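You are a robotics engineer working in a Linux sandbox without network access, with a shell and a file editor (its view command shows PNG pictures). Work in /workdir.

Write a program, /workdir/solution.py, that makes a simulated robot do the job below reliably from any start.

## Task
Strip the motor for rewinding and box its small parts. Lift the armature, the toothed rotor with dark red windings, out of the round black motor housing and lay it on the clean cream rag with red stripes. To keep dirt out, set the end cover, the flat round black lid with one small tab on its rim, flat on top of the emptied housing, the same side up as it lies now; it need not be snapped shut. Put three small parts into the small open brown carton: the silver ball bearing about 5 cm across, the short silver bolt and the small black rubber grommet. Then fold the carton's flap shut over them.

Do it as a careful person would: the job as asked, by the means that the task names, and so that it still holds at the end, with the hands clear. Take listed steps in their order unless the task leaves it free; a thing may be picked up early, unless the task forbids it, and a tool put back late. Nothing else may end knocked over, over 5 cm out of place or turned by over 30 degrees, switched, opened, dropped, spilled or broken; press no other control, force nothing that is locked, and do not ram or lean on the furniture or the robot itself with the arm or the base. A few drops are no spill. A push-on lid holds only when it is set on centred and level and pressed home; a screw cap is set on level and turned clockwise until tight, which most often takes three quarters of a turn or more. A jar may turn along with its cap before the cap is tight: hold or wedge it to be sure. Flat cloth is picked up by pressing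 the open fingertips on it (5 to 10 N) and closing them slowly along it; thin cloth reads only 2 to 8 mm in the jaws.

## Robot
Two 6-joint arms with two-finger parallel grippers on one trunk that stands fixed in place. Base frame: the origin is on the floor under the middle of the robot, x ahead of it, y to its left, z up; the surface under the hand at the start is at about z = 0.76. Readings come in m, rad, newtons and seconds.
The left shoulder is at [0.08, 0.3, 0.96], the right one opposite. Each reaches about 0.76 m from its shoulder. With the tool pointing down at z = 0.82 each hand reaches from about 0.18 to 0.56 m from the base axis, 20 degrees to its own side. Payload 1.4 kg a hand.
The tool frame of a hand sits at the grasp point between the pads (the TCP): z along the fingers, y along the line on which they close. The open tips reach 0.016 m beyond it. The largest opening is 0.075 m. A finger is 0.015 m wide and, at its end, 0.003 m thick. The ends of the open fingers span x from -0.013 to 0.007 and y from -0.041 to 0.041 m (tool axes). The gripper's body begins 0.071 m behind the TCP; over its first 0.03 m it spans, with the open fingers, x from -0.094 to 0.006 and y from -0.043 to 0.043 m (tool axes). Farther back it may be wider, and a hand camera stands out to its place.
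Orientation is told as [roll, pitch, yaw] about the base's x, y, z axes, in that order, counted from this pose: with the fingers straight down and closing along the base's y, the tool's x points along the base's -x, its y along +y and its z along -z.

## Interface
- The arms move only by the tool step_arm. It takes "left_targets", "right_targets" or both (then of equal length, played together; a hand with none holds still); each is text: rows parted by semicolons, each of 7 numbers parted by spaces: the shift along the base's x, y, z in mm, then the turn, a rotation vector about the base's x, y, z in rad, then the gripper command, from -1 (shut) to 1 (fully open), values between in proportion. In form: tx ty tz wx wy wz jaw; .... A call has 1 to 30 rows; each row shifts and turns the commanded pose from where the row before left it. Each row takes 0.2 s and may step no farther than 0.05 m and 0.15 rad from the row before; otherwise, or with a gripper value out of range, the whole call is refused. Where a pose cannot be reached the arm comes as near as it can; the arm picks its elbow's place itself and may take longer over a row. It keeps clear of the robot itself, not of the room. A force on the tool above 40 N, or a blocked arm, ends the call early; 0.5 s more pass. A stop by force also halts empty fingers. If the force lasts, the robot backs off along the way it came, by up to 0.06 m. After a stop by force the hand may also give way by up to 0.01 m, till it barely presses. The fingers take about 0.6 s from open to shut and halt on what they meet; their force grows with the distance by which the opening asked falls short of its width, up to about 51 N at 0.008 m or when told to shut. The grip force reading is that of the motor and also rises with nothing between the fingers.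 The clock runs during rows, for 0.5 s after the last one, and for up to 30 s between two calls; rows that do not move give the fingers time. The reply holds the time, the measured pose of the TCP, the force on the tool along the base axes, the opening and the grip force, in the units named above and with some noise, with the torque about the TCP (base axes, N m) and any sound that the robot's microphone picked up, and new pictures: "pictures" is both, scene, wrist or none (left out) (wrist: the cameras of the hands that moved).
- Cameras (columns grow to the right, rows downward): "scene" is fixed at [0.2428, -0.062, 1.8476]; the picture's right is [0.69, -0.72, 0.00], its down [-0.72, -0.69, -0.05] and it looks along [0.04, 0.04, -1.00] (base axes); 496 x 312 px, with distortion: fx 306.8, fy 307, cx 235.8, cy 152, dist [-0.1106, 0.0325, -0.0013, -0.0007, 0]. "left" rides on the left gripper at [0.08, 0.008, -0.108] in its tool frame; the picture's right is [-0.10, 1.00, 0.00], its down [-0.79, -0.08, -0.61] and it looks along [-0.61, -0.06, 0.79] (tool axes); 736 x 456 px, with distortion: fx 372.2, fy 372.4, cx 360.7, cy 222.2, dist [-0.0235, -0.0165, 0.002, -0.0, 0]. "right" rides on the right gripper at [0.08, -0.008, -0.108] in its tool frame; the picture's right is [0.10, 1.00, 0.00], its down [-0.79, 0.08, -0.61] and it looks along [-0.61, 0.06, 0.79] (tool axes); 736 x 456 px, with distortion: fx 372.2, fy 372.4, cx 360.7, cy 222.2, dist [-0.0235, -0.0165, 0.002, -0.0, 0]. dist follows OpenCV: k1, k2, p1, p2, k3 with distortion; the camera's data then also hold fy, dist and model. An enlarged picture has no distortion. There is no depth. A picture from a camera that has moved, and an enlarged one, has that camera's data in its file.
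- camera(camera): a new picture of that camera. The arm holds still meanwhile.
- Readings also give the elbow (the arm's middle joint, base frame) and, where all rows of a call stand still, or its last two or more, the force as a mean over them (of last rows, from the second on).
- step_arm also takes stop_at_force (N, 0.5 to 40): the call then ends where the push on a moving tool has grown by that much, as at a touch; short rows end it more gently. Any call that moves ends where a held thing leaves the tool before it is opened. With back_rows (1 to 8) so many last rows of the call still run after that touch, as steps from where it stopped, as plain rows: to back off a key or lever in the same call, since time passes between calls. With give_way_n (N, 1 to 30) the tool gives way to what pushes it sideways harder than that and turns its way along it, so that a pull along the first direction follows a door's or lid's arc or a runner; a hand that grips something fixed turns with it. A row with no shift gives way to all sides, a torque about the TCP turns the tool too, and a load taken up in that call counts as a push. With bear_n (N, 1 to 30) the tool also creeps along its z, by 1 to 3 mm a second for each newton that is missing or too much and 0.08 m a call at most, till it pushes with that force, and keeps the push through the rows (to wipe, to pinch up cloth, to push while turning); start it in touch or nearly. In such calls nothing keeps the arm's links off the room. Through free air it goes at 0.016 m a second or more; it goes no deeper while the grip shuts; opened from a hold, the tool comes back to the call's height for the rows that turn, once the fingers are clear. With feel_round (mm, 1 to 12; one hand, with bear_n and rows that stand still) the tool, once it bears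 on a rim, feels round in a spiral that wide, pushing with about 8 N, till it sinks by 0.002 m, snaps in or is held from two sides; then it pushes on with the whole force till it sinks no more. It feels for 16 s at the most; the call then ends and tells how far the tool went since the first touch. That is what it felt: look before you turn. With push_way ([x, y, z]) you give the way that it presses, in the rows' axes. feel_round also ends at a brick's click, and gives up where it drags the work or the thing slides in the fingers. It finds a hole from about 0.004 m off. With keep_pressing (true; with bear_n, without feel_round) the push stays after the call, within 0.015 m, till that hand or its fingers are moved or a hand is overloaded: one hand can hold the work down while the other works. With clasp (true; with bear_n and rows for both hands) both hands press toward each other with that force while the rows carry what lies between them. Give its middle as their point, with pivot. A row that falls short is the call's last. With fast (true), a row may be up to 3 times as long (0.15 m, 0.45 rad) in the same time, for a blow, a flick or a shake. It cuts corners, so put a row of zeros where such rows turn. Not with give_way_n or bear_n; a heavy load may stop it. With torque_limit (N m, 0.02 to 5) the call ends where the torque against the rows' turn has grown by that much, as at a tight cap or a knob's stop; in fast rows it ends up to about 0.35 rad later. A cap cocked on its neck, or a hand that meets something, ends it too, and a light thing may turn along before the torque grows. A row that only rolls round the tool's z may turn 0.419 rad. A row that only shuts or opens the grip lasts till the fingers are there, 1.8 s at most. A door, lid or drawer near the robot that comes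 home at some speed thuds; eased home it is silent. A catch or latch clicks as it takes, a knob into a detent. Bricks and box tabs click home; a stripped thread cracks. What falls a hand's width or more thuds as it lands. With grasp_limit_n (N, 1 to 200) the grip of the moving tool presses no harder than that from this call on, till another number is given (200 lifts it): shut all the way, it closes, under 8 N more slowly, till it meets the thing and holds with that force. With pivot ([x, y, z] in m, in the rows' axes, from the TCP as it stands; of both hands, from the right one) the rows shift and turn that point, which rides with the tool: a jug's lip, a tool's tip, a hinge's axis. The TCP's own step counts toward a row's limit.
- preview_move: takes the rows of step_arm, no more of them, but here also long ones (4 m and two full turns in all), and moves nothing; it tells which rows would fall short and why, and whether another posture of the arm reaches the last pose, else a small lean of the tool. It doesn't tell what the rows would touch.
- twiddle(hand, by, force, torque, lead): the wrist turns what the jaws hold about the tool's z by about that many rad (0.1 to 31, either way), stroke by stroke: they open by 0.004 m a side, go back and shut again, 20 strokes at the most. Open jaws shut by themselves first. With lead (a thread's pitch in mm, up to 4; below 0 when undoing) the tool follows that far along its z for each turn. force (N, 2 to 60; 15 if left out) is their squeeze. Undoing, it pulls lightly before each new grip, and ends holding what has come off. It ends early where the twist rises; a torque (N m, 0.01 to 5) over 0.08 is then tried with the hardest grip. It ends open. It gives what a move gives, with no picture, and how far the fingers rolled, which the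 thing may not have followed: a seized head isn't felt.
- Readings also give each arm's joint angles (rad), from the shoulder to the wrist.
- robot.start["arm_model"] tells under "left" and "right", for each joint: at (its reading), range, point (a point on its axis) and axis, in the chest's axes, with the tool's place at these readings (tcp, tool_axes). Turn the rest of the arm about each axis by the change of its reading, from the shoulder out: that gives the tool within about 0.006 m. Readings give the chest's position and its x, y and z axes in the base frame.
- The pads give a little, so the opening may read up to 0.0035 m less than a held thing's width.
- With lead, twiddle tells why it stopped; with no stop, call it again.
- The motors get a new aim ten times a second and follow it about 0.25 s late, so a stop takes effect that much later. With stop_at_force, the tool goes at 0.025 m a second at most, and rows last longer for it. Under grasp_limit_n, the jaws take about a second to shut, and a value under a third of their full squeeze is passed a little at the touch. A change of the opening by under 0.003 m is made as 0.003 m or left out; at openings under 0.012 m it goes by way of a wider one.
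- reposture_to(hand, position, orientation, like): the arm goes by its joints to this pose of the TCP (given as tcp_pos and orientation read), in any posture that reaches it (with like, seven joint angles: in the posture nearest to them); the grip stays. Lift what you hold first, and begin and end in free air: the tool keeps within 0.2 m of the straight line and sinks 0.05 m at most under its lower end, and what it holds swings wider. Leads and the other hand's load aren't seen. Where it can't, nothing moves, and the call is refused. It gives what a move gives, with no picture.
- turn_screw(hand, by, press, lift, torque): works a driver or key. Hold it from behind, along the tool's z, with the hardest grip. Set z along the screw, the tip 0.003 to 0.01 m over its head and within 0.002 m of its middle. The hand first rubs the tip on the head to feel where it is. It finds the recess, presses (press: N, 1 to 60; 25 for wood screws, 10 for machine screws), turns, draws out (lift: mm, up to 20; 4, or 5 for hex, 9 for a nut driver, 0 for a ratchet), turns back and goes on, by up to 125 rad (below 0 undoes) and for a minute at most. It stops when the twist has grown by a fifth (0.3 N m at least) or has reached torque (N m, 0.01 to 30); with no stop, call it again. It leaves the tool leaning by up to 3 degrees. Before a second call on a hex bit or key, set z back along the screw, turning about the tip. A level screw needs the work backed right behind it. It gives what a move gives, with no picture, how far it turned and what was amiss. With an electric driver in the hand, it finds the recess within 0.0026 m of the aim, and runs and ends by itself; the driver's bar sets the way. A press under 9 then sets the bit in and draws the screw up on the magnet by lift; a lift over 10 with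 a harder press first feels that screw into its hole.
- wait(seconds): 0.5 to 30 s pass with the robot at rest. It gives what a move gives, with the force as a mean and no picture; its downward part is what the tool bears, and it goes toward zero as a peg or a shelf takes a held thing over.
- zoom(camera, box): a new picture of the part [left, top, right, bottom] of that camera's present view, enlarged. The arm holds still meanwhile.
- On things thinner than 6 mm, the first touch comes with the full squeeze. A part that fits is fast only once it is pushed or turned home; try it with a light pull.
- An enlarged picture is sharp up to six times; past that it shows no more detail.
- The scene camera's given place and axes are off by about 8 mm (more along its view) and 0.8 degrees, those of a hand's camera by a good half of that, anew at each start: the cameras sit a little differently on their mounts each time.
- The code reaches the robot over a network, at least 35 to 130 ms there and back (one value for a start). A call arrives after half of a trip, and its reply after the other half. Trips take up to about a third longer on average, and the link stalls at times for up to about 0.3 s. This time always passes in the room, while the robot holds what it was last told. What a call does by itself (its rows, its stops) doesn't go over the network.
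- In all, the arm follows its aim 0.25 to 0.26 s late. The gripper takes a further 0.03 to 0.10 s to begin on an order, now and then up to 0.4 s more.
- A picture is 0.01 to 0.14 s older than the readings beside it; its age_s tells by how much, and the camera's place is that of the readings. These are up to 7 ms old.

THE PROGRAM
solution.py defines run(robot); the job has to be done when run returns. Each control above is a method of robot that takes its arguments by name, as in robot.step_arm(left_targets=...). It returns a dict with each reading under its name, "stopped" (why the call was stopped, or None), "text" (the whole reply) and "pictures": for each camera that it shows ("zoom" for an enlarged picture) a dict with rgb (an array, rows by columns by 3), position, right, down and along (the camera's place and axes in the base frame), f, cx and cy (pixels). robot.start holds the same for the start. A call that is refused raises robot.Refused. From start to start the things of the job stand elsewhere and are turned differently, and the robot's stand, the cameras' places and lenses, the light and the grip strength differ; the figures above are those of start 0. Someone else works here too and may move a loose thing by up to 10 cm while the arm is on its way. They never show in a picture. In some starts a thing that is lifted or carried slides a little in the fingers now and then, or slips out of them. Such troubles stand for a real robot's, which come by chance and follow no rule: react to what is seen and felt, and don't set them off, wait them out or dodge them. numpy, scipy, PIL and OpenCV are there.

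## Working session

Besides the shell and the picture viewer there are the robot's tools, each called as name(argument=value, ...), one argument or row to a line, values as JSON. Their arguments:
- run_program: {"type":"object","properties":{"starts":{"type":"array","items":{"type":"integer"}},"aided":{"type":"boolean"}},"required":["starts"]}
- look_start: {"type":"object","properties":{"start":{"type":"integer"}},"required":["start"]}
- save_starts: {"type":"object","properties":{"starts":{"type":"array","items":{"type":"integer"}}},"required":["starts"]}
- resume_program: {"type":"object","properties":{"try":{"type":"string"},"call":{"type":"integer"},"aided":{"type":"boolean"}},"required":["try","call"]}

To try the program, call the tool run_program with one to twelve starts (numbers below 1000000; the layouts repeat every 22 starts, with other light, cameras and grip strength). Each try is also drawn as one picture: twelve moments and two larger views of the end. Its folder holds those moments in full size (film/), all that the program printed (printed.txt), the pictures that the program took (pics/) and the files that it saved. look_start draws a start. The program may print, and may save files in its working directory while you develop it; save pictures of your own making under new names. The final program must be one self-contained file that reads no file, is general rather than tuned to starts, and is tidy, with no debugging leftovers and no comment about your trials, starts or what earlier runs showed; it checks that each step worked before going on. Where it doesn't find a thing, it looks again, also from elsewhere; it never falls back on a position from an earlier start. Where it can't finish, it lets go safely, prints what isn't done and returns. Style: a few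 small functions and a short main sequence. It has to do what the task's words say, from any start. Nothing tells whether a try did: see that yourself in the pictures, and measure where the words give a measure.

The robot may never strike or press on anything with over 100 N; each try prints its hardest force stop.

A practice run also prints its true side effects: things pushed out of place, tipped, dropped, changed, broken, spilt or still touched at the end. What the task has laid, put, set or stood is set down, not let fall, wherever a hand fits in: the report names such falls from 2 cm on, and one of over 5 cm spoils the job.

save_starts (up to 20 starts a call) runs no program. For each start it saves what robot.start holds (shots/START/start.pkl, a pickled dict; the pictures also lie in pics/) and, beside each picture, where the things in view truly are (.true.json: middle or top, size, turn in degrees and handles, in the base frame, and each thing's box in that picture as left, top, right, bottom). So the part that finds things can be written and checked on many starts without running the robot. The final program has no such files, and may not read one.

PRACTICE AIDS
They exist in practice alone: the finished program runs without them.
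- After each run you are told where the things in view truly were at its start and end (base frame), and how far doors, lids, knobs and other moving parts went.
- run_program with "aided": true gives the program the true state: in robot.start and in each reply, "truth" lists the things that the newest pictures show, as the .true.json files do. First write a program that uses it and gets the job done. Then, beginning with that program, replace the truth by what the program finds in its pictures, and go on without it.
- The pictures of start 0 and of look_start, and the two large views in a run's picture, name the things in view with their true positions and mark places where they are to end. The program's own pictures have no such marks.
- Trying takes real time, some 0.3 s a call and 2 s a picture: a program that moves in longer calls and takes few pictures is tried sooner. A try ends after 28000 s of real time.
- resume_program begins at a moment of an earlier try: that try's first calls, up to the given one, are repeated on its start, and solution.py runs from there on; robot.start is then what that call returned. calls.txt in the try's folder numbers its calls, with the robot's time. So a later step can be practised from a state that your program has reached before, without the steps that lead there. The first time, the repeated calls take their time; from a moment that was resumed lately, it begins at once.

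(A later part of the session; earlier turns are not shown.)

run_program(
  starts=[142,143,144,145,146,147,148,149,150,151,152,153],
)

```text
start 142: the program ran to its end; ended at 459 s after 369 calls; force stops 0; side effects: none; picture: runs/036_start142/film.png
truly, at the start (base frame, m): motor armature middle [0.48, 0.23, 0.797], turned -90.0 degrees; clean cream rag middle [0.423, 0.438, 0.761], its own corners [[0.316, 0.535, 0.761], [0.325, 0.338, 0.761], [0.523, 0.345, 0.762], [0.515, 0.542, 0.761]], 100% lying open; motor end cover middle [0.521, 0.05, 0.774], turned -90.0 degrees; motor housing middle [0.48, 0.224, 0.783], turned -90.0 degrees; old bearing middle [0.311, 0.164, 0.767], turned -11.0 degrees; small open carton middle [0.356, -0.098, 0.817], turned 122.0 degrees; rubber grommet middle [0.372, 0.131, 0.771], turned 168.0 degrees; carton flap middle [0.299, -0.133, 0.881], turned to 11.7 degrees (shut 180.0, open 0.0); compressor shaft middle [0.654, 0.347, 0.904], turned to -0.0 degrees (shut 0.0, open 360.0); air-con compressor middle [0.672, 0.345, 0.833], turned -90.0 degrees; small pry bar middle [0.725, 0.291, 0.767], turned 4.0 degrees; grey screwdriver middle [0.698, 0.061, 0.776], turned -13.0 degrees; extension bar middle [0.698, 0.101, 0.768], turned -22.0 degrees; small spanner middle [0.76, 0.238, 0.765], turned -30.0 degrees; small hex key middle [0.765, 0.215, 0.766], turned -92.0 degrees; medium hex key middle [0.729, 0.151, 0.766], turned -160.0 degrees
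truly, at the end (base frame, m): motor armature middle [0.418, 0.437, 0.794], turned -86.0 degrees; clean cream rag middle [0.423, 0.438, 0.761], its own corners [[0.316, 0.535, 0.761], [0.325, 0.338, 0.761], [0.523, 0.345, 0.762], [0.515, 0.542, 0.761]], 100% lying open; motor end cover middle [0.489, 0.232, 0.82], turned -90.0 degrees; motor housing middle [0.478, 0.226, 0.783], turned -90.0 degrees; small open carton middle [0.349, -0.107, 0.817], turned 120.0 degrees; rubber grommet middle [0.375, -0.133, 0.776], turned -114.0 degrees; short bolt middle [0.338, -0.116, 0.768], turned 79.0 degrees; carton flap middle [0.334, -0.116, 0.876], turned to 180.0 degrees (shut 180.0, open 0.0); vice jaw middle [0.43, -0.718, 0.83], slid to -0.0 (shut 0.0, open 0.08); vice screw bar middle [0.43, -0.793, 0.806], turned to -0.0 degrees (shut 0.0, open 200.0)
truly, parts that move: carton flap turns from 180 (shut) to 0 (open) degrees: 11.7 at the start, 11.6 to 180 on the way, 180 at the end; compressor shaft turns from 0 (shut) to 360 (open) degrees: -0 at the start, -0 to -0 on the way, -0 at the end; compressor pulley seat turns from 0 (shut) to 360 (open) degrees: 0 at the start, 0 to 0 on the way, 0 at the end; vice jaw slides from 0 (shut) to 80 (open) mm: -0 at the start, -0 to -0 on the way, -0 at the end; vice screw bar turns from 0 (shut) to 200 (open) degrees: -0 at the start, -0 to -0 on the way, -0 at the end
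Setback: the right arm stopped: stopped in row 3 (right hand): the held thing left the tool; the commanded pose is now the measured one.
The job is done.
cpu 74

start 143: the program ran to its end; ended at 532 s after 470 calls; force stops 0; side effects: none; picture: runs/036_start143/film.png
truly, at the start (base frame, m): motor armature middle [0.43, 0.23, 0.797], turned -90.0 degrees; clean cream rag middle [0.373, 0.438, 0.761], its own corners [[0.266, 0.535, 0.761], [0.275, 0.338, 0.761], [0.473, 0.345, 0.762], [0.465, 0.542, 0.761]], 100% lying open; motor end cover middle [0.396, 0.051, 0.774], turned -3.0 degrees; motor housing middle [0.43, 0.224, 0.783], turned -90.0 degrees; old bearing middle [0.321, 0.297, 0.767], turned -116.0 degrees; small open carton middle [0.381, -0.108, 0.817], turned 122.0 degrees; rubber grommet middle [0.299, 0.113, 0.771], turned 80.0 degrees; carton flap middle [0.324, -0.144, 0.881], turned to 11.7 degrees (shut 180.0, open 0.0); compressor shaft middle [0.604, 0.347, 0.904], turned to -0.0 degrees (shut 0.0, open 360.0); compressor pulley seat middle [0.604, 0.347, 0.863], turned to 0.0 degrees (shut 0.0, open 360.0); air-con compressor middle [0.622, 0.345, 0.833], turned -90.0 degrees; small pry bar middle [0.675, 0.291, 0.767], turned 4.0 degrees; grey screwdriver middle [0.648, 0.061, 0.776], turned -13.0 degrees; extension bar middle [0.648, 0.101, 0.768], turned -22.0 degrees; small spanner middle [0.71, 0.238, 0.765], turned -30.0 degrees; small hex key middle [0.715, 0.215, 0.766], turned -92.0 degrees
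truly, at the end (base frame, m): motor armature middle [0.37, 0.439, 0.793], turned -90.0 degrees; clean cream rag middle [0.373, 0.438, 0.761], its own corners [[0.266, 0.535, 0.761], [0.275, 0.338, 0.761], [0.473, 0.345, 0.762], [0.465, 0.542, 0.761]], 100% lying open; motor end cover middle [0.429, 0.242, 0.82], turned -2.0 degrees; motor housing middle [0.429, 0.225, 0.783], turned -90.0 degrees; small open carton middle [0.378, -0.108, 0.817], turned 120.0 degrees; rubber grommet middle [0.392, -0.131, 0.775], turned -123.0 degrees; short bolt middle [0.374, -0.094, 0.768], turned 122.0 degrees; carton flap middle [0.363, -0.116, 0.876], turned to 180.0 degrees (shut 180.0, open 0.0); vice jaw middle [0.38, -0.718, 0.83], slid to -0.0 (shut 0.0, open 0.08); vice screw bar middle [0.38, -0.793, 0.806], turned to -0.0 degrees (shut 0.0, open 200.0)
truly, parts that move: carton flap turns from 180 (shut) to 0 (open) degrees: 11.7 at the start, 11.7 to 180 on the way, 180 at the end; compressor shaft turns from 0 (shut) to 360 (open) degrees: -0 at the start, -0 to -0 on the way, -0 at the end; compressor pulley seat turns from 0 (shut) to 360 (open) degrees: 0 at the start, 0 to 0 on the way, 0 at the end; vice jaw slides from 0 (shut) to 80 (open) mm: -0 at the start, -0 to -0 on the way, -0 at the end; vice screw bar turns from 0 (shut) to 200 (open) degrees: -0 at the start, -0 to -0 on the way, -0 at the end
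Setback: the left arm stopped: out of reach.
The job is done.
cpu 89

start 144: the program ran to its end; ended at 1493 s after 1001 calls; force stops 0; side effects: none; picture: runs/036_start144/film.png
truly, at the start (base frame, m): motor armature middle [0.43, 0.23, 0.797], turned -90.0 degrees; clean cream rag middle [0.373, 0.438, 0.761], its own corners [[0.266, 0.535, 0.761], [0.275, 0.338, 0.761], [0.473, 0.345, 0.762], [0.465, 0.542, 0.761]], 100% lying open; motor end cover middle [0.418, 0.065, 0.774], turned 3.0 degrees; motor housing middle [0.43, 0.224, 0.783], turned -90.0 degrees; old bearing middle [0.254, 0.282, 0.767], turned -85.0 degrees; small open carton middle [0.396, -0.222, 0.817], turned 168.0 degrees; rubber grommet middle [0.245, 0.087, 0.771], turned -128.0 degrees; short bolt middle [0.327, 0.164, 0.764], turned -80.0 degrees; carton flap middle [0.382, -0.288, 0.881], turned to 11.2 degrees (shut 180.0, open 0.0); compressor shaft middle [0.604, 0.347, 0.904], turned to -0.0 degrees (shut 0.0, open 360.0); air-con compressor middle [0.622, 0.345, 0.833], turned -90.0 degrees; small pry bar middle [0.675, 0.291, 0.767], turned 4.0 degrees; grey screwdriver middle [0.648, 0.061, 0.776], turned -13.0 degrees; extension bar middle [0.648, 0.101, 0.768], turned -22.0 degrees; small spanner middle [0.71, 0.238, 0.765], turned -30.0 degrees; small hex key middle [0.715, 0.215, 0.766], turned -92.0 degrees
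truly, at the end (base frame, m): motor armature middle [0.37, 0.439, 0.793], turned -90.0 degrees; clean cream rag middle [0.373, 0.438, 0.761], its own corners [[0.266, 0.535, 0.761], [0.275, 0.338, 0.761], [0.472, 0.345, 0.762], [0.465, 0.542, 0.761]], 100% lying open; motor end cover middle [0.427, 0.242, 0.82], turned 4.0 degrees; motor housing middle [0.428, 0.225, 0.783], turned -90.0 degrees; old bearing middle [0.305, -0.484, 0.784], turned -101.0 degrees; small open carton middle [0.396, -0.222, 0.817], turned 168.0 degrees; rubber grommet middle [0.408, -0.21, 0.775], turned 2.0 degrees; short bolt middle [0.357, -0.221, 0.768], turned 156.0 degrees; carton flap middle [0.382, -0.288, 0.881], turned to 11.2 degrees (shut 180.0, open 0.0); vice jaw middle [0.38, -0.718, 0.83], slid to -0.0 (shut 0.0, open 0.08); vice screw bar middle [0.38, -0.793, 0.806], turned to -0.0 degrees (shut 0.0, open 200.0)
truly, parts that move: carton flap turns from 180 (shut) to 0 (open) degrees: 11.2 at the start, 11.2 to 11.2 on the way, 11.2 at the end; compressor shaft turns from 0 (shut) to 360 (open) degrees: -0 at the start, -0 to -0 on the way, -0 at the end; vice jaw slides from 0 (shut) to 80 (open) mm: -0 at the start, -0 to -0 on the way, -0 at the end; compressor pulley seat turns from 0 (shut) to 360 (open) degrees: 0 at the start, 0 to 0 on the way, 0 at the end; vice screw bar turns from 0 (shut) to 200 (open) degrees: -0 at the start, -0 to -0 on the way, -0 at the end
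Setback: the right arm stopped: stopped in row 4 (right hand): the held thing left the tool; the commanded pose is now the measured one.
Setback: the bearing is not in sight.
Setback: the bearing is not in sight.
Setback: the bearing is not in sight.
Setback: the bearing is not in sight.
Setback: the bearing is not in sight.
Setback: the bearing is not in sight.
Setback: the bearing is not in sight.
Setback: the bearing is not in sight.
Setback: the bearing is not in sight.
Setback: the bearing is not in sight.
Setback: the bearing is not in sight.
Setback: the bearing is not in sight.
Not done: put the bearing, the bolt and the grommet into the carton; fold the flap shut.
cpu 213

start 145: the program ran to its end; ended at 444 s after 356 calls; force stops 0; side effects: none; picture: runs/036_start145/film.png
truly, at the start (base frame, m): motor armature middle [0.43, 0.23, 0.797], turned -90.0 degrees; clean cream rag middle [0.373, 0.438, 0.761], its own corners [[0.266, 0.535, 0.761], [0.275, 0.338, 0.761], [0.473, 0.345, 0.762], [0.465, 0.542, 0.761]], 100% lying open; motor end cover middle [0.373, -0.008, 0.774], turned -109.0 degrees; motor housing middle [0.43, 0.224, 0.783], turned -90.0 degrees; old bearing middle [0.314, 0.237, 0.767], turned -156.0 degrees; small open carton middle [0.276, -0.165, 0.817], turned -3.0 degrees; rubber grommet middle [0.384, 0.119, 0.771], turned -98.0 degrees; carton flap middle [0.279, -0.098, 0.881], turned to 11.7 degrees (shut 180.0, open 0.0); compressor shaft middle [0.604, 0.347, 0.904], turned to -0.0 degrees (shut 0.0, open 360.0); compressor pulley seat middle [0.604, 0.347, 0.863], turned to 0.0 degrees (shut 0.0, open 360.0); air-con compressor middle [0.622, 0.345, 0.833], turned -90.0 degrees; small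 pry bar middle [0.675, 0.291, 0.767], turned 4.0 degrees; grey screwdriver middle [0.648, 0.061, 0.776], turned -13.0 degrees; extension bar middle [0.648, 0.101, 0.768], turned -22.0 degrees; small spanner middle [0.71, 0.238, 0.765], turned -30.0 degrees; small hex key middle [0.715, 0.215, 0.766], turned -92.0 degrees
truly, at the end (base frame, m): motor armature middle [0.369, 0.435, 0.793], turned -90.0 degrees; clean cream rag middle [0.373, 0.438, 0.761], its own corners [[0.266, 0.535, 0.761], [0.275, 0.338, 0.761], [0.473, 0.345, 0.762], [0.465, 0.542, 0.761]], 100% lying open; motor end cover middle [0.439, 0.225, 0.82], turned -109.0 degrees; motor housing middle [0.428, 0.223, 0.783], turned -90.0 degrees; old bearing middle [0.257, -0.164, 0.771], turned 106.0 degrees; small open carton middle [0.276, -0.165, 0.817], turned -3.0 degrees; rubber grommet middle [0.241, -0.155, 0.79], turned -129.0 degrees; carton flap middle [0.277, -0.147, 0.876], turned to 180.0 degrees (shut 180.0, open 0.0); vice jaw middle [0.38, -0.718, 0.83], slid to -0.0 (shut 0.0, open 0.08); vice screw bar middle [0.38, -0.793, 0.806], turned to -0.0 degrees (shut 0.0, open 200.0)
truly, parts that move: carton flap turns from 180 (shut) to 0 (open) degrees: 11.7 at the start, 11.7 to 180 on the way, 180 at the end; compressor shaft turns from 0 (shut) to 360 (open) degrees: -0 at the start, -0 to -0 on the way, -0 at the end; compressor pulley seat turns from 0 (shut) to 360 (open) degrees: 0 at the start, 0 to 0 on the way, 0 at the end; vice jaw slides from 0 (shut) to 80 (open) mm: -0 at the start, -0 to -0 on the way, -0 at the end; vice screw bar turns from 0 (shut) to 200 (open) degrees: -0 at the start, -0 to -0 on the way, -0 at the end
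Setback: the grommet is not where it was.
The job is done.
cpu 76

start 146: the program ran to its end; ended at 440 s after 334 calls; force stops 0; side effects: none; picture: runs/036_start146/film.png
truly, at the start (base frame, m): motor armature middle [0.43, 0.18, 0.797], turned -90.0 degrees; clean cream rag middle [0.373, 0.388, 0.761], its own corners [[0.266, 0.485, 0.761], [0.275, 0.288, 0.761], [0.473, 0.295, 0.762], [0.465, 0.492, 0.761]], 100% lying open; motor end cover middle [0.388, -0.007, 0.774], turned 161.0 degrees; motor housing middle [0.43, 0.174, 0.783], turned -90.0 degrees; old bearing middle [0.285, 0.142, 0.767], turned 58.0 degrees; small open carton middle [0.403, -0.235, 0.817], turned 179.0 degrees; rubber grommet middle [0.365, 0.092, 0.771], turned -6.0 degrees; carton flap middle [0.402, -0.302, 0.879], turned to 7.1 degrees (shut 180.0, open 0.0); compressor shaft middle [0.604, 0.297, 0.904], turned to -0.0 degrees (shut 0.0, open 360.0); compressor pulley seat middle [0.604, 0.297, 0.863], turned to 0.0 degrees (shut 0.0, open 360.0); air-con compressor middle [0.622, 0.295, 0.833], turned -90.0 degrees; small pry bar middle [0.675, 0.241, 0.767], turned 4.0 degrees; small spanner middle [0.71, 0.188, 0.765], turned -30.0 degrees; small hex key middle [0.715, 0.165, 0.766], turned -92.0 degrees; ball-pein hammer middle [0.652, -0.11, 0.777], turned -25.0 degrees; extension bar middle [0.648, 0.051, 0.768], turned -22.0 degrees
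truly, at the end (base frame, m): motor armature middle [0.369, 0.386, 0.794], turned -90.0 degrees; clean cream rag middle [0.373, 0.388, 0.761], its own corners [[0.266, 0.485, 0.761], [0.275, 0.288, 0.761], [0.473, 0.295, 0.762], [0.465, 0.492, 0.761]], 100% lying open; motor end cover middle [0.424, 0.174, 0.82], turned 161.0 degrees; motor housing middle [0.429, 0.176, 0.783], turned -90.0 degrees; old bearing middle [0.386, -0.234, 0.771], turned 83.0 degrees; small open carton middle [0.403, -0.235, 0.817], turned 179.0 degrees; rubber grommet middle [0.365, -0.228, 0.79], turned -46.0 degrees; short bolt middle [0.39, -0.231, 0.774], turned 104.0 degrees; carton flap middle [0.402, -0.252, 0.876], turned to 180.0 degrees (shut 180.0, open 0.0); vice jaw middle [0.38, -0.768, 0.83], slid to -0.0 (shut 0.0, open 0.08); six-hundred-millimetre wiper pack middle [0.131, 0.956, 1.07], turned 0.0 degrees; six-hundred-millimetre wiper pack middle [0.213, 0.952, 1.07], turned 0.0 degrees; vice screw bar middle [0.38, -0.843, 0.806], turned to -0.0 degrees (shut 0.0, open 200.0)
truly, parts that move: carton flap turns from 180 (shut) to 0 (open) degrees: 7.1 at the start, 7.1 to 180 on the way, 180 at the end; compressor shaft turns from 0 (shut) to 360 (open) degrees: -0 at the start, -0 to -0 on the way, -0 at the end; compressor pulley seat turns from 0 (shut) to 360 (open) degrees: 0 at the start, 0 to 0 on the way, 0 at the end; vice jaw slides from 0 (shut) to 80 (open) mm: -0 at the start, -0 to -0 on the way, -0 at the end; vice screw bar turns from 0 (shut) to 200 (open) degrees: -0 at the start, -0 to -0 on the way, -0 at the end
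The job is done.
cpu 70

start 147: the program ran to its end; ended at 492 s after 392 calls; force stops 0; side effects: none; picture: runs/036_start147/film.png
truly, at the start (base frame, m): motor armature middle [0.43, 0.23, 0.797], turned -90.0 degrees; clean cream rag middle [0.373, 0.438, 0.761], its own corners [[0.266, 0.535, 0.761], [0.275, 0.338, 0.761], [0.473, 0.345, 0.762], [0.465, 0.542, 0.761]], 100% lying open; motor end cover middle [0.471, 0.05, 0.774], turned -90.0 degrees; motor housing middle [0.43, 0.224, 0.783], turned -90.0 degrees; old bearing middle [0.306, 0.235, 0.767], turned -65.0 degrees; small open carton middle [0.307, -0.104, 0.817], turned -178.0 degrees; rubber grommet middle [0.257, 0.165, 0.771], turned 136.0 degrees; short bolt middle [0.431, 0.147, 0.764], turned -48.0 degrees; carton flap middle [0.309, -0.171, 0.881], turned to 11.7 degrees (shut 180.0, open 0.0); compressor shaft middle [0.604, 0.347, 0.904], turned to -0.0 degrees (shut 0.0, open 360.0); compressor pulley seat middle [0.604, 0.347, 0.863], turned to 0.0 degrees (shut 0.0, open 360.0); air-con compressor middle [0.622, 0.345, 0.833], turned -90.0 degrees; small pry bar middle [0.675, 0.291, 0.767], turned 4.0 degrees; grey screwdriver middle [0.648, 0.061, 0.776], turned -13.0 degrees; extension bar middle [0.648, 0.101, 0.768], turned -22.0 degrees; small spanner middle [0.71, 0.238, 0.765], turned -30.0 degrees
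truly, at the end (base frame, m): motor armature middle [0.369, 0.438, 0.793], turned -90.0 degrees; clean cream rag middle [0.373, 0.438, 0.761], its own corners [[0.266, 0.535, 0.761], [0.275, 0.338, 0.761], [0.473, 0.345, 0.762], [0.465, 0.542, 0.761]], 100% lying open; motor end cover middle [0.442, 0.232, 0.82], turned -89.0 degrees; motor housing middle [0.43, 0.226, 0.783], turned -90.0 degrees; small open carton middle [0.307, -0.104, 0.817], turned -178.0 degrees; rubber grommet middle [0.299, -0.092, 0.791], turned 152.0 degrees; short bolt middle [0.29, -0.105, 0.773], turned 98.0 degrees; carton flap middle [0.307, -0.121, 0.876], turned to 180.0 degrees (shut 180.0, open 0.0); vice jaw middle [0.38, -0.718, 0.83], slid to -0.0 (shut 0.0, open 0.08); vice screw bar middle [0.38, -0.793, 0.806], turned to -0.0 degrees (shut 0.0, open 200.0)
truly, parts that move: carton flap turns from 180 (shut) to 0 (open) degrees: 11.7 at the start, 11.7 to 180 on the way, 180 at the end; compressor shaft turns from 0 (shut) to 360 (open) degrees: -0 at the start, -0 to -0 on the way, -0 at the end; compressor pulley seat turns from 0 (shut) to 360 (open) degrees: 0 at the start, 0 to 0 on the way, 0 at the end; vice jaw slides from 0 (shut) to 80 (open) mm: -0 at the start, -0 to -0 on the way, -0 at the end; vice screw bar turns from 0 (shut) to 200 (open) degrees: -0 at the start, -0 to -0 on the way, -0 at the end
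The job is done.
cpu 75

start 148: the program ran to its end; ended at 495 s after 352 calls; force stops 0; side effects: none; picture: runs/036_start148/film.png
truly, at the start (base frame, m): motor armature middle [0.43, 0.23, 0.797], turned -90.0 degrees; clean cream rag middle [0.373, 0.438, 0.761], its own corners [[0.266, 0.535, 0.761], [0.275, 0.338, 0.761], [0.473, 0.345, 0.762], [0.465, 0.542, 0.761]], 100% lying open; motor end cover middle [0.398, 0.071, 0.774], turned -14.0 degrees; motor housing middle [0.43, 0.224, 0.783], turned -90.0 degrees; old bearing middle [0.325, 0.234, 0.767], turned -95.0 degrees; small open carton middle [0.328, -0.137, 0.817], turned -25.0 degrees; rubber grommet middle [0.253, -0.007, 0.771], turned 176.0 degrees; short bolt middle [0.345, 0.181, 0.764], turned -58.0 degrees; carton flap middle [0.357, -0.076, 0.881], turned to 11.7 degrees (shut 180.0, open 0.0); air-con compressor middle [0.622, 0.345, 0.833], turned -90.0 degrees; small pry bar middle [0.675, 0.291, 0.767], turned 4.0 degrees; grey screwdriver middle [0.648, 0.061, 0.776], turned -13.0 degrees; extension bar middle [0.648, 0.101, 0.768], turned -22.0 degrees; small spanner middle [0.71, 0.238, 0.765], turned -30.0 degrees; small hex key middle [0.715, 0.215, 0.766], turned -92.0 degrees; medium hex key middle [0.679, 0.151, 0.766], turned -160.0 degrees
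truly, at the end (base frame, m): motor armature middle [0.372, 0.436, 0.793], turned -90.0 degrees; clean cream rag middle [0.373, 0.438, 0.761], its own corners [[0.266, 0.535, 0.761], [0.275, 0.338, 0.761], [0.473, 0.345, 0.762], [0.465, 0.542, 0.761]], 100% lying open; motor end cover middle [0.426, 0.241, 0.82], turned 17.0 degrees; motor housing middle [0.429, 0.225, 0.783], turned -90.0 degrees; small open carton middle [0.328, -0.136, 0.817], turned -26.0 degrees; rubber grommet middle [0.308, -0.142, 0.791], turned 125.0 degrees; short bolt middle [0.319, -0.127, 0.773], turned 153.0 degrees; carton flap middle [0.336, -0.12, 0.876], turned to 180.0 degrees (shut 180.0, open 0.0); vice jaw middle [0.38, -0.718, 0.83], slid to -0.0 (shut 0.0, open 0.08); vice screw bar middle [0.38, -0.793, 0.806], turned to -0.0 degrees (shut 0.0, open 200.0)
truly, parts that move: carton flap turns from 180 (shut) to 0 (open) degrees: 11.7 at the start, 11.7 to 180 on the way, 180 at the end; compressor shaft turns from 0 (shut) to 360 (open) degrees: -0 at the start, -0 to -0 on the way, -0 at the end; compressor pulley seat turns from 0 (shut) to 360 (open) degrees: 0 at the start, 0 to 0 on the way, 0 at the end; vice screw bar turns from 0 (shut) to 200 (open) degrees: -0 at the start, -0 to -0 on the way, -0 at the end; vice jaw slides from 0 (shut) to 80 (open) mm: -0 at the start, -0 to -0 on the way, -0 at the end
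Setback: the bearing is not where it was.
The job is done.
cpu 79

start 149: the program ran to its end; ended at 489 s after 355 calls; force stops 0; side effects: none; picture: runs/036_start149/film.png
truly, at the start (base frame, m): motor armature middle [0.43, 0.23, 0.797], turned -90.0 degrees; clean cream rag middle [0.373, 0.438, 0.761], its own corners [[0.266, 0.535, 0.761], [0.275, 0.338, 0.761], [0.473, 0.345, 0.762], [0.465, 0.542, 0.761]], 100% lying open; motor end cover middle [0.471, 0.05, 0.774], turned -90.0 degrees; motor housing middle [0.43, 0.224, 0.783], turned -90.0 degrees; old bearing middle [0.263, 0.241, 0.767], turned -74.0 degrees; small open carton middle [0.371, -0.16, 0.817], turned 62.0 degrees; rubber grommet middle [0.35, 0.004, 0.771], turned -82.0 degrees; carton flap middle [0.312, -0.128, 0.881], turned to 11.7 degrees (shut 180.0, open 0.0); compressor shaft middle [0.604, 0.347, 0.904], turned to -0.0 degrees (shut 0.0, open 360.0); air-con compressor middle [0.622, 0.345, 0.833], turned -90.0 degrees; small pry bar middle [0.675, 0.291, 0.767], turned 4.0 degrees; grey screwdriver middle [0.648, 0.061, 0.776], turned -13.0 degrees; extension bar middle [0.648, 0.101, 0.768], turned -22.0 degrees; small spanner middle [0.71, 0.238, 0.765], turned -30.0 degrees; small hex key middle [0.715, 0.215, 0.766], turned -92.0 degrees; medium hex key middle [0.679, 0.151, 0.766], turned -160.0 degrees
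truly, at the end (base frame, m): motor armature middle [0.369, 0.439, 0.793], turned -89.0 degrees; clean cream rag middle [0.373, 0.438, 0.761], its own corners [[0.266, 0.535, 0.761], [0.275, 0.338, 0.761], [0.473, 0.345, 0.762], [0.465, 0.542, 0.761]], 100% lying open; motor end cover middle [0.444, 0.232, 0.82], turned -78.0 degrees; motor housing middle [0.43, 0.224, 0.783], turned -90.0 degrees; small open carton middle [0.369, -0.161, 0.817], turned 60.0 degrees; rubber grommet middle [0.356, -0.172, 0.79], turned -4.0 degrees; short bolt middle [0.356, -0.172, 0.773], turned 64.0 degrees; carton flap middle [0.354, -0.152, 0.876], turned to 180.0 degrees (shut 180.0, open 0.0); vice jaw middle [0.38, -0.718, 0.83], slid to -0.0 (shut 0.0, open 0.08); vice screw bar middle [0.38, -0.793, 0.806], turned to -0.0 degrees (shut 0.0, open 200.0)
truly, parts that move: carton flap turns from 180 (shut) to 0 (open) degrees: 11.7 at the start, 11.7 to 180 on the way, 180 at the end; compressor shaft turns from 0 (shut) to 360 (open) degrees: -0 at the start, -0 to -0 on the way, -0 at the end; compressor pulley seat turns from 0 (shut) to 360 (open) degrees: 0 at the start, 0 to 0 on the way, 0 at the end; vice jaw slides from 0 (shut) to 80 (open) mm: -0 at the start, -0 to -0 on the way, -0 at the end; vice screw bar turns from 0 (shut) to 200 (open) degrees: -0 at the start, -0 to -0 on the way, -0 at the end
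Setback: the left arm stopped: stopped in row 8 (left hand): the held thing left the tool; the commanded pose is now the measured one.
The job is done.
cpu 82

start 150: the program ran to its end; ended at 439 s after 498 calls; force stops 0; side effects: none; picture: runs/036_start150/film.png
truly, at the start (base frame, m): motor armature middle [0.48, 0.23, 0.797], turned -90.0 degrees; clean cream rag middle [0.423, 0.438, 0.761], its own corners [[0.316, 0.535, 0.761], [0.325, 0.338, 0.761], [0.523, 0.345, 0.762], [0.515, 0.542, 0.761]], 100% lying open; motor end cover middle [0.521, 0.05, 0.774], turned -90.0 degrees; motor housing middle [0.48, 0.224, 0.783], turned -90.0 degrees; old bearing middle [0.363, 0.264, 0.767], turned -128.0 degrees; small open carton middle [0.461, -0.19, 0.817], turned -72.0 degrees; rubber grommet middle [0.421, 0.002, 0.771], turned -7.0 degrees; short bolt middle [0.476, 0.121, 0.764], turned 28.0 degrees; carton flap middle [0.525, -0.169, 0.881], turned to 11.7 degrees (shut 180.0, open 0.0); compressor shaft middle [0.654, 0.347, 0.904], turned to -0.0 degrees (shut 0.0, open 360.0); compressor pulley seat middle [0.654, 0.347, 0.863], turned to 0.0 degrees (shut 0.0, open 360.0); air-con compressor middle [0.672, 0.345, 0.833], turned -90.0 degrees; small pry bar middle [0.725, 0.291, 0.767], turned 4.0 degrees; grey screwdriver middle [0.698, 0.061, 0.776], turned -13.0 degrees; extension bar middle [0.698, 0.101, 0.768], turned -22.0 degrees; small spanner middle [0.76, 0.238, 0.765], turned -30.0 degrees
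truly, at the end (base frame, m): motor armature middle [0.418, 0.435, 0.793], turned -90.0 degrees; clean cream rag middle [0.423, 0.438, 0.761], its own corners [[0.316, 0.535, 0.761], [0.325, 0.338, 0.761], [0.523, 0.345, 0.762], [0.515, 0.542, 0.761]], 100% lying open; motor end cover middle [0.488, 0.231, 0.82], turned -92.0 degrees; motor housing middle [0.477, 0.226, 0.783], turned -89.0 degrees; old bearing middle [0.464, -0.204, 0.771], turned 17.0 degrees; small open carton middle [0.461, -0.19, 0.817], turned -72.0 degrees; rubber grommet middle [0.421, 0.002, 0.771], turned -7.0 degrees; short bolt middle [0.455, 0.173, 0.764], turned -18.0 degrees; carton flap middle [0.525, -0.169, 0.881], turned to 11.7 degrees (shut 180.0, open 0.0); vice jaw middle [0.43, -0.718, 0.83], slid to -0.0 (shut 0.0, open 0.08); vice screw bar middle [0.43, -0.793, 0.806], turned to -0.0 degrees (shut 0.0, open 200.0)
truly, parts that move: carton flap turns from 180 (shut) to 0 (open) degrees: 11.7 at the start, 11.7 to 11.7 on the way, 11.7 at the end; compressor shaft turns from 0 (shut) to 360 (open) degrees: -0 at the start, -0 to -0 on the way, -0 at the end; compressor pulley seat turns from 0 (shut) to 360 (open) degrees: 0 at the start, 0 to 0 on the way, 0 at the end; vice jaw slides from 0 (shut) to 80 (open) mm: -0 at the start, -0 to -0 on the way, -0 at the end; vice screw bar turns from 0 (shut) to 200 (open) degrees: -0 at the start, -0 to -0 on the way, -0 at the end
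Setback: the bolt is not where it was.
Setback: the fingers missed the bolt.
Setback: there is no way to carry the bolt.
Setback: there is no way to carry the bolt.
Setback: there is no way to carry the bolt.
Setback: there is no way to carry the bolt.
Setback: there is no way to carry the bolt.
Setback: there is no way to carry the bolt.
Setback: there is no way to carry the bolt.
Setback: there is no way to carry the bolt.
Setback: there is no way to carry the bolt.
Setback: there is no way to carry the bolt.
Setback: there is no way to carry the bolt.
Setback: there is no way to carry the bolt.
Not done: put the bearing, the bolt and the grommet into the carton; fold the flap shut.
cpu 122

start 151: the program ran to its end; ended at 573 s after 404 calls; force stops 0; side effects: none; picture: runs/036_start151/film.png
truly, at the start (base frame, m): motor armature middle [0.43, 0.23, 0.797], turned -90.0 degrees; clean cream rag middle [0.373, 0.438, 0.761], its own corners [[0.266, 0.535, 0.761], [0.275, 0.338, 0.761], [0.473, 0.345, 0.762], [0.465, 0.542, 0.761]], 100% lying open; motor end cover middle [0.471, 0.05, 0.774], turned -90.0 degrees; motor housing middle [0.43, 0.224, 0.783], turned -90.0 degrees; old bearing middle [0.242, 0.234, 0.767], turned 104.0 degrees; small open carton middle [0.284, -0.173, 0.817], turned -29.0 degrees; rubber grommet middle [0.317, -0.005, 0.771], turned 155.0 degrees; short bolt middle [0.344, 0.264, 0.764], turned 1.0 degrees; carton flap middle [0.317, -0.115, 0.881], turned to 11.7 degrees (shut 180.0, open 0.0); air-con compressor middle [0.622, 0.345, 0.833], turned -90.0 degrees; small pry bar middle [0.675, 0.291, 0.767], turned 4.0 degrees; grey screwdriver middle [0.648, 0.061, 0.776], turned -13.0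 degrees; extension bar middle [0.648, 0.101, 0.768], turned -22.0 degrees; small spanner middle [0.71, 0.238, 0.765], turned -30.0 degrees; small hex key middle [0.715, 0.215, 0.766], turned -92.0 degrees; medium hex key middle [0.679, 0.151, 0.766], turned -160.0 degrees
truly, at the end (base frame, m): motor armature middle [0.37, 0.438, 0.793], turned -90.0 degrees; clean cream rag middle [0.373, 0.438, 0.761], its own corners [[0.266, 0.535, 0.761], [0.275, 0.338, 0.761], [0.473, 0.345, 0.762], [0.465, 0.542, 0.761]], 100% lying open; motor end cover middle [0.443, 0.229, 0.82], turned -90.0 degrees; motor housing middle [0.428, 0.223, 0.783], turned -90.0 degrees; small open carton middle [0.284, -0.173, 0.817], turned -29.0 degrees; short bolt middle [0.253, -0.143, 0.768], turned 133.0 degrees; carton flap middle [0.293, -0.158, 0.876], turned to 180.0 degrees (shut 180.0, open 0.0); vice jaw middle [0.38, -0.718, 0.83], slid to -0.0 (shut 0.0, open 0.08); vice screw bar middle [0.38, -0.793, 0.806], turned to -0.0 degrees (shut 0.0, open 200.0)
truly, parts that move: carton flap turns from 180 (shut) to 0 (open) degrees: 11.7 at the start, 11.7 to 180 on the way, 180 at the end; vice jaw slides from 0 (shut) to 80 (open) mm: -0 at the start, -0 to -0 on the way, -0 at the end; compressor shaft turns from 0 (shut) to 360 (open) degrees: -0 at the start, -0 to -0 on the way, -0 at the end; compressor pulley seat turns from 0 (shut) to 360 (open) degrees: 0 at the start, 0 to 0 on the way, 0 at the end; vice screw bar turns from 0 (shut) to 200 (open) degrees: -0 at the start, -0 to -0 on the way, -0 at the end
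Setback: the left arm stopped: stopped in row 4 (left hand): the held thing left the tool; the commanded pose is now the measured one.
The job is done.
cpu 87

start 152: the program ran to its end; ended at 418 s after 299 calls; force stops 0; side effects: none; picture: runs/036_start152/film.png
truly, at the start (base frame, m): motor armature middle [0.43, 0.23, 0.797], turned -90.0 degrees; clean cream rag middle [0.373, 0.438, 0.761], its own corners [[0.266, 0.535, 0.761], [0.275, 0.338, 0.761], [0.473, 0.345, 0.762], [0.465, 0.542, 0.761]], 100% lying open; motor end cover middle [0.416, 0.058, 0.774], turned -3.0 degrees; motor housing middle [0.43, 0.224, 0.783], turned -90.0 degrees; old bearing middle [0.243, 0.177, 0.767], turned 172.0 degrees; small open carton middle [0.28, -0.092, 0.817], turned 163.0 degrees; rubber grommet middle [0.26, 0.061, 0.771], turned -135.0 degrees; carton flap middle [0.261, -0.156, 0.881], turned to 11.7 degrees (shut 180.0, open 0.0); compressor shaft middle [0.604, 0.347, 0.904], turned to -0.0 degrees (shut 0.0, open 360.0); air-con compressor middle [0.622, 0.345, 0.833], turned -90.0 degrees; small pry bar middle [0.675, 0.291, 0.767], turned 4.0 degrees; grey screwdriver middle [0.648, 0.061, 0.776], turned -13.0 degrees; extension bar middle [0.648, 0.101, 0.768], turned -22.0 degrees; small spanner middle [0.71, 0.238, 0.765], turned -30.0 degrees; small hex key middle [0.715, 0.215, 0.766], turned -92.0 degrees; medium hex key middle [0.679, 0.151, 0.766], turned -160.0 degrees
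truly, at the end (base frame, m): motor armature middle [0.368, 0.438, 0.793], turned -90.0 degrees; clean cream rag middle [0.373, 0.438, 0.761], its own corners [[0.266, 0.535, 0.761], [0.275, 0.338, 0.761], [0.473, 0.345, 0.762], [0.465, 0.542, 0.761]], 100% lying open; motor end cover middle [0.429, 0.242, 0.82], turned -3.0 degrees; motor housing middle [0.429, 0.226, 0.783], turned -90.0 degrees; small open carton middle [0.28, -0.092, 0.817], turned 164.0 degrees; rubber grommet middle [0.242, -0.089, 0.786], turned -128.0 degrees; short bolt middle [0.244, -0.07, 0.768], turned -47.0 degrees; carton flap middle [0.275, -0.109, 0.876], turned to 180.0 degrees (shut 180.0, open 0.0); vice jaw middle [0.38, -0.718, 0.83], slid to -0.0 (shut 0.0, open 0.08); vice screw bar middle [0.38, -0.793, 0.806], turned to -0.0 degrees (shut 0.0, open 200.0)
truly, parts that move: carton flap turns from 180 (shut) to 0 (open) degrees: 11.7 at the start, 11.7 to 180 on the way, 180 at the end; compressor shaft turns from 0 (shut) to 360 (open) degrees: -0 at the start, -0 to -0 on the way, -0 at the end; compressor pulley seat turns from 0 (shut) to 360 (open) degrees: 0 at the start, 0 to 0 on the way, 0 at the end; vice jaw slides from 0 (shut) to 80 (open) mm: -0 at the start, -0 to -0 on the way, -0 at the end; vice screw bar turns from 0 (shut) to 200 (open) degrees: -0 at the start, -0 to -0 on the way, -0 at the end
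The job is done.
cpu 70

start 153: the program ran to its end; ended at 1540 s after 1050 calls; force stops 0; side effects: none; picture: runs/036_start153/film.png
truly, at the start (base frame, m): motor armature middle [0.43, 0.18, 0.797], turned -90.0 degrees; clean cream rag middle [0.373, 0.388, 0.761], its own corners [[0.266, 0.485, 0.761], [0.275, 0.288, 0.761], [0.473, 0.295, 0.762], [0.465, 0.492, 0.761]], 100% lying open; motor end cover middle [0.471, 0.0, 0.774], turned -90.0 degrees; motor housing middle [0.43, 0.174, 0.783], turned -90.0 degrees; old bearing middle [0.314, 0.189, 0.767], turned 76.0 degrees; small open carton middle [0.292, -0.163, 0.817], turned -19.0 degrees; rubber grommet middle [0.322, 0.064, 0.771], turned -84.0 degrees; short bolt middle [0.33, 0.122, 0.764], turned -43.0 degrees; carton flap middle [0.314, -0.1, 0.881], turned to 11.7 degrees (shut 180.0, open 0.0); compressor shaft middle [0.604, 0.297, 0.904], turned to -0.0 degrees (shut 0.0, open 360.0); compressor pulley seat middle [0.604, 0.297, 0.863], turned to 0.0 degrees (shut 0.0, open 360.0); air-con compressor middle [0.622, 0.295, 0.833], turned -90.0 degrees; small pry bar middle [0.675, 0.241, 0.767], turned 4.0 degrees; small spanner middle [0.71, 0.188, 0.765], turned -30.0 degrees; small hex key middle [0.715, 0.165, 0.766], turned -92.0 degrees; ball-pein hammer middle [0.652, -0.11, 0.777], turned -25.0 degrees
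truly, at the end (base frame, m): motor armature middle [0.369, 0.386, 0.793], turned -90.0 degrees; clean cream rag middle [0.373, 0.388, 0.761], its own corners [[0.26, 0.476, 0.761], [0.285, 0.281, 0.761], [0.479, 0.304, 0.763], [0.457, 0.497, 0.761]], 100% lying open; motor end cover middle [0.441, 0.181, 0.82], turned -89.0 degrees; motor housing middle [0.429, 0.176, 0.783], turned -90.0 degrees; old bearing middle [0.433, 0.374, 0.785], turned -130.0 degrees; small open carton middle [0.292, -0.163, 0.817], turned -19.0 degrees; rubber grommet middle [0.266, -0.129, 0.776], turned 13.0 degrees; carton flap middle [0.314, -0.1, 0.881], turned to 11.7 degrees (shut 180.0, open 0.0); vice jaw middle [0.38, -0.768, 0.83], slid to -0.0 (shut 0.0, open 0.08); vice screw bar middle [0.38, -0.843, 0.806], turned to -0.0 degrees (shut 0.0, open 200.0)
truly, parts that move: carton flap turns from 180 (shut) to 0 (open) degrees: 11.7 at the start, 11.7 to 11.7 on the way, 11.7 at the end; compressor shaft turns from 0 (shut) to 360 (open) degrees: -0 at the start, -0 to -0 on the way, -0 at the end; compressor pulley seat turns from 0 (shut) to 360 (open) degrees: 0 at the start, 0 to 0 on the way, 0 at the end; vice jaw slides from 0 (shut) to 80 (open) mm: -0 at the start, -0 to -0 on the way, -0 at the end; vice screw bar turns from 0 (shut) to 200 (open) degrees: -0 at the start, -0 to -0 on the way, -0 at the end
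Setback: the right arm stopped: stopped in row 9 (right hand): the held thing left the tool; the commanded pose is now the measured one.
Setback: the bearing is not in sight.
Setback: the bearing is not in sight.
Setback: the bearing is not in sight.
Setback: the bearing is not in sight.
Setback: the bearing is not in sight.
Setback: the bearing is not in sight.
Setback: the bearing is not in sight.
Setback: the bearing is not in sight.
Setback: the bearing is not in sight.
Setback: the bearing is not in sight.
Setback: the bearing is not in sight.
Setback: the bearing is not in sight.
Setback: the bearing is not in sight.
Not done: put the bearing, the bolt and the grommet into the carton; fold the flap shut.
cpu 219
```

```bash
cd /workdir && for s in 144 153 142; do echo == $s; sed -n '/STEP 3/,$p' runs/036_start$s/log.txt | grep -B12 -A6 -m1 "left the tool" | cut -c1-170; done; echo == 150;  sed -n '/STEP 3/,$p' runs/036_start150/log.txt | head -50 | cut -c1-170; for s in 149 151 143; do echo == $s; grep -B6 -m1 "left the tool\|out of reach" runs/036_start$s/log.txt | cut -c1-170; done
```

```text
== 144
[171  229]    left bearing 0.87 [1 0] 0
[174  233]    left bearing 0.85 [1 0] 0
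[177  237] jaws 0 -> 0.0175 57.8 miss [1.9 0.8 2.7] [-0.  -0.2  0.2]
[186  251] touch miss [-0.4  2.1  5.3] [0.3 0.1 0.2] steps 1 [-1.8  0.5  5.7] [-1.8, 2.2, 3.7] [0.3, -2.1, 4.8]
[187  252] jaws 0.03 -> 0.0304 0.0 miss [-0.7  0.1 -0.6] [ 0.1  0.2 -0.3]
[207  263] way right cost 0.00 slope 0.00 detail None joints [0.67 0.75 1.61 0.78 0.   1.37]
[207  263] PICK bearing
[210  276]    right bearing 0.88 [1 0] 0
[213  280]    right bearing 0.80 [-1  1] 0
[216  284] jaws 0 -> 0.0171 57.7 miss [-0.   2.3  2.8] [0.6 0.2 0.1]
[219  288] way right cost 0.80 slope 0.28 detail None joints [ 0.25  0.29  1.68  1.08 -0.27  0.48]
[220  290]    ! heard: thud
[220  290]    ! STOP stopped in row 4 (right hand): the held thing left the tool; the commanded pose is now the measured one
[220  290] >> Setback: the right arm stopped: stopped in row 4 (right hand): the held thing left the tool; the commanded pose is now the measured one.
[221  291] jaws 0 -> 0.0 42.9 miss [0. 0. 0.] [0. 0. 0.]
[222  292] jaws 0.012 -> 0.0119 0.0 miss [-0.1  0.1  0. ] [ 0.1  0.1 -0. ]
[239  297]    scene bearing near ['0.03 (-14,14) 0', '0.01 (14,14) 0']
[239  297]    scene bearing all ['0.60 (435,238) 0', '0.28 (647,385) 0']
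[239  297]    locate bearing 1 False
== 153
[168  206] == STEP 3 put the bearing, the bolt and the grommet into the carton
[169  206] way right cost 0.22 slope 0.40 detail None joints [ 1.09  1.06  1.01  0.74  0.24 -0.61]
[169  206] PICK bearing
[173  223]    right bearing 0.84 [-2  3] 0
[176  227]    right bearing 0.84 [ 0 -1] 0
[180  232] jaws 0 -> 0.0162 58.6 miss [0.4 1.6 1.3] [-0.  -0.2 -0.3]
[182  236]    ! STOP stopped in row 9 (right hand): the held thing left the tool; the commanded pose is now the measured one
[182  236] >> Setback: the right arm stopped: stopped in row 9 (right hand): the held thing left the tool; the commanded pose is now the measured one.
[183  237] jaws 0 -> 0.0 45.6 miss [0. 0. 0.] [0. 0. 0.]
[184  239] jaws 0.012 -> 0.012 0.1 miss [-0.1  0.1 -0. ] [-0.  -0.   0.1]
[204  247]    scene bearing near ['0.03 (-18,10) 0']
[204  247]    scene bearing all ['0.60 (432,205) 0', '0.30 (567,317) 0']
[204  247]    locate bearing 1 False
== 142
[164  202] == STEP 3 put the bearing, the bolt and the grommet into the carton
[165  202] way right cost 0.02 slope 0.00 detail None joints [1.01 1.09 0.97 1.08 0.   1.7 ]
[165  202] PICK bearing
[168  216]    right bearing 0.89 [1 0] 0
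[171  219]    right bearing 0.80 [-2  1] 0
[174  223] jaws 0 -> 0.016 59.9 miss [0.7 2.5 3.4] [ 0.8 -0.1  0.1]
[177  227] way right cost 0.80 slope 0.28 detail None joints [ 0.63  0.2   1.8   0.92  0.18 -1.46]
[179  235]    right carton 0.41 [6 0] -4
[179  235]    right carton 0.41 [6 0] -4
[185  244]    ! STOP stopped in row 3 (right hand): the held thing left the tool; the commanded pose is now the measured one
[185  244] >> Setback: the right arm stopped: stopped in row 3 (right hand): the held thing left the tool; the commanded pose is now the measured one.
[186  245] jaws 0 -> 0.0 40.6 miss [-0.4  0.1 -0.1] [-0. -0.  0.]
[187  246] jaws 0.012 -> 0.012 0.1 miss [-0.5  0.2 -0.1] [-0. -0.  0.]
[205  255]    boxed? bearing Found(score=0.64667768107354, place=array([ 0.33, -0.12,  0.76]), yaw=0.0)
[206  255] way right cost 1.53 slope 0.54 detail None joints [1.18 1.23 0.74 0.64 0.   0.35]
[207  255] way left cost 0.05 slope 0.00 detail -0.524 joints [ 0.01  0.27  2.44  0.43  0.   -0.78]
== 150
[158  198] == STEP 3 put the bearing, the bolt and the grommet into the carton
[158  198] way NONE
[159  198] way left cost 0.00 slope 0.00 detail 0.0 joints [-0.32  0.41  2.2   0.53  0.    1.42]
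[159  198] PICK bearing
[163  214]    left bearing 0.88 [2 2] 0
[166  217]    left bearing 0.86 [ 1 -1] 0
[169  221] jaws 0 -> 0.0174 58.3 miss [2.4 0.8 2.7] [ 0.3 -0.9 -0. ]
[176  230] touch miss [-1.7 -0.4  6.6] [0.1 0.2 0. ] steps 1 [-1.2  1.3  6.7] [0.0, 0.5, 7.0] [-0.5, 0.1, 7.0]
[177  231] jaws 0.03 -> 0.0306 0.1 miss [-0.2  0.2 -0. ] [0.  0.1 0. ]
[197  243] way right cost 0.00 slope 0.00 detail None joints [0.79 0.98 1.19 0.98 0.   1.49]
[197  243] PICK bearing
[200  256]    right bearing 0.90 [2 3] 0
[203  260]    right bearing 0.78 [-2  1] 0
[207  264] jaws 0 -> 0.0168 58.0 miss [0.8 2.4 3.4] [ 0.7  0.  -0.1]
[210  269] way right cost 0.80 slope 0.28 detail None joints [ 0.25  0.39  1.55  1.    0.2  -1.56]
[212  275]    right carton 0.42 [9 0] 0
[212  275]    right carton 0.42 [9 0] 0
[222  290] jaws 0.0225 -> 0.0225 0.0 miss [ 0.3 -1.1 -1.1] [ 0.3  0.  -0.2]
[246  305]    boxed? bearing Found(score=0.6420106563159358, place=array([ 0.45, -0.22,  0.76]), yaw=0.0)
[247  305] way right cost 0.51 slope 0.50 detail None joints [ 0.8   1.11  0.97  0.6  -0.19  0.36]
[248  305] way left cost 0.12 slope 0.20 detail 0.0 joints [-0.44  0.9   1.33  0.78  0.15 -0.82]
[249  305] way left cost 0.12 slope 0.20 detail 0.0 joints [-0.44  0.9   1.33  0.78  0.15 -0.82]
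[249  305] PICK bolt
[252  318]    left bolt 0.79 [2 0] 7
[255  321]    left bolt 0.00 [-480 -100] -29
[255  321] >> Setback: the bolt is not where it was.
[273  330]    boxed? bearing Found(score=0.6417738701279014, place=array([ 0.45, -0.22,  0.76]), yaw=0.0)
[273  330]    scene bolt near []
[273  330]    scene bolt all ['0.60 (445,144) 7', '0.44 (481,153) -172']
[274  330] way right cost 2.76 slope 0.54 detail None joints [ 0.89  1.11  0.96  0.62 -0.3   0.89]
[275  330] way left cost 2.88 slope 0.54 detail 0.0 joints [-0.51  0.58  1.95  0.21  0.37 -0.36]
[275  330] PICK bolt
[278  348]    right bolt 0.70 [1 0] -7
[281  352]    right bolt 0.70 [-1  0] 0
[284  356] jaws 0 -> 0.0 44.1 miss [0.5 1.6 2.8] [ 0.6 -0.1  0. ]
[285  358] jaws 0.028 -> 0.0279 0.0 miss [0.7 1.4 2.8] [ 0.5 -0.2  0.1]
[285  358] >> Setback: the fingers missed the bolt.
[303  368]    boxed? bearing Found(score=0.6410583312260741, place=array([ 0.45, -0.22,  0.76]), yaw=0.0)
[303  368] way NONE
[303  368] way NONE
[303  368] >> Setback: there is no way to carry the bolt.
[318  368]    boxed? bearing Found(score=0.6407710459373438, place=array([ 0.45, -0.22,  0.76]), yaw=0.0)
[318  368] way NONE
[318  368] way NONE
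[318  368] >> Setback: there is no way to carry the bolt.
[333  368]    boxed? bearing Found(score=0.6410022657872779, place=array([ 0.45, -0.22,  0.76]), yaw=0.0)
[333  368] way NONE
[333  368] way NONE
[333  368] >> Setback: there is no way to carry the bolt.
[348  368]    boxed? bearing Found(score=0.6388779435608619, place=array([ 0.45, -0.22,  0.76]), yaw=0.0)
== 149
[104  152] == STEP 2 set the cover on the housing
[105  152] way left cost 0.34 slope 0.35 detail 0.0 joints [-0.51  0.99  1.14  0.7   0.17 -0.5 ]
[105  152] PICK cover
[108  164]    left cover 0.78 [-2  0] 0
[110  167]    left cover 0.76 [-1  0] 0
[114  173] jaws 0 -> 0.0194 58.8 miss [ 0.3 -0.9  0.1] [-0.  -0.1 -0.3]
[116  177]    ! STOP stopped in row 8 (left hand): the held thing left the tool; the commanded pose is now the measured one
== 151
[221  319] way NONE
[222  319] way left cost 0.70 slope 0.50 detail 0.0 joints [-0.17  0.16  2.64 -0.15  0.08 -0.15]
[222  319] PICK bolt
[225  332]    left bolt 0.71 [1 0] 0
[228  335]    left bolt 0.71 [1 0] 0
[232  341] jaws 0 -> 0.0088 56.6 miss [1.  0.1 0.2] [ 0.  -0.3 -0.3]
[235  345]    ! STOP stopped in row 4 (left hand): the held thing left the tool; the commanded pose is now the measured one
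== 143
[262  298] way right cost 0.79 slope 0.40 detail None joints [ 1.13  1.09  0.97  0.68 -0.08  0.69]
[263  298] way left cost 0.26 slope 0.35 detail 0.0 joints [-0.41  0.14  2.58  0.17  0.25 -0.77]
[264  298] way left cost 0.26 slope 0.35 detail 0.0 joints [-0.41  0.14  2.58  0.17  0.25 -0.77]
[264  298] PICK bolt
[267  310]    left bolt 0.81 [ 1 -1] 0
[270  314]    left bolt 0.80 [0 0] 0
[272  317]    ! left hand out of reach, approached as far as the arm can: row 4 (row 4: the arm would meet the robot's body; short by 0.003 m and 0.0 rad)
```

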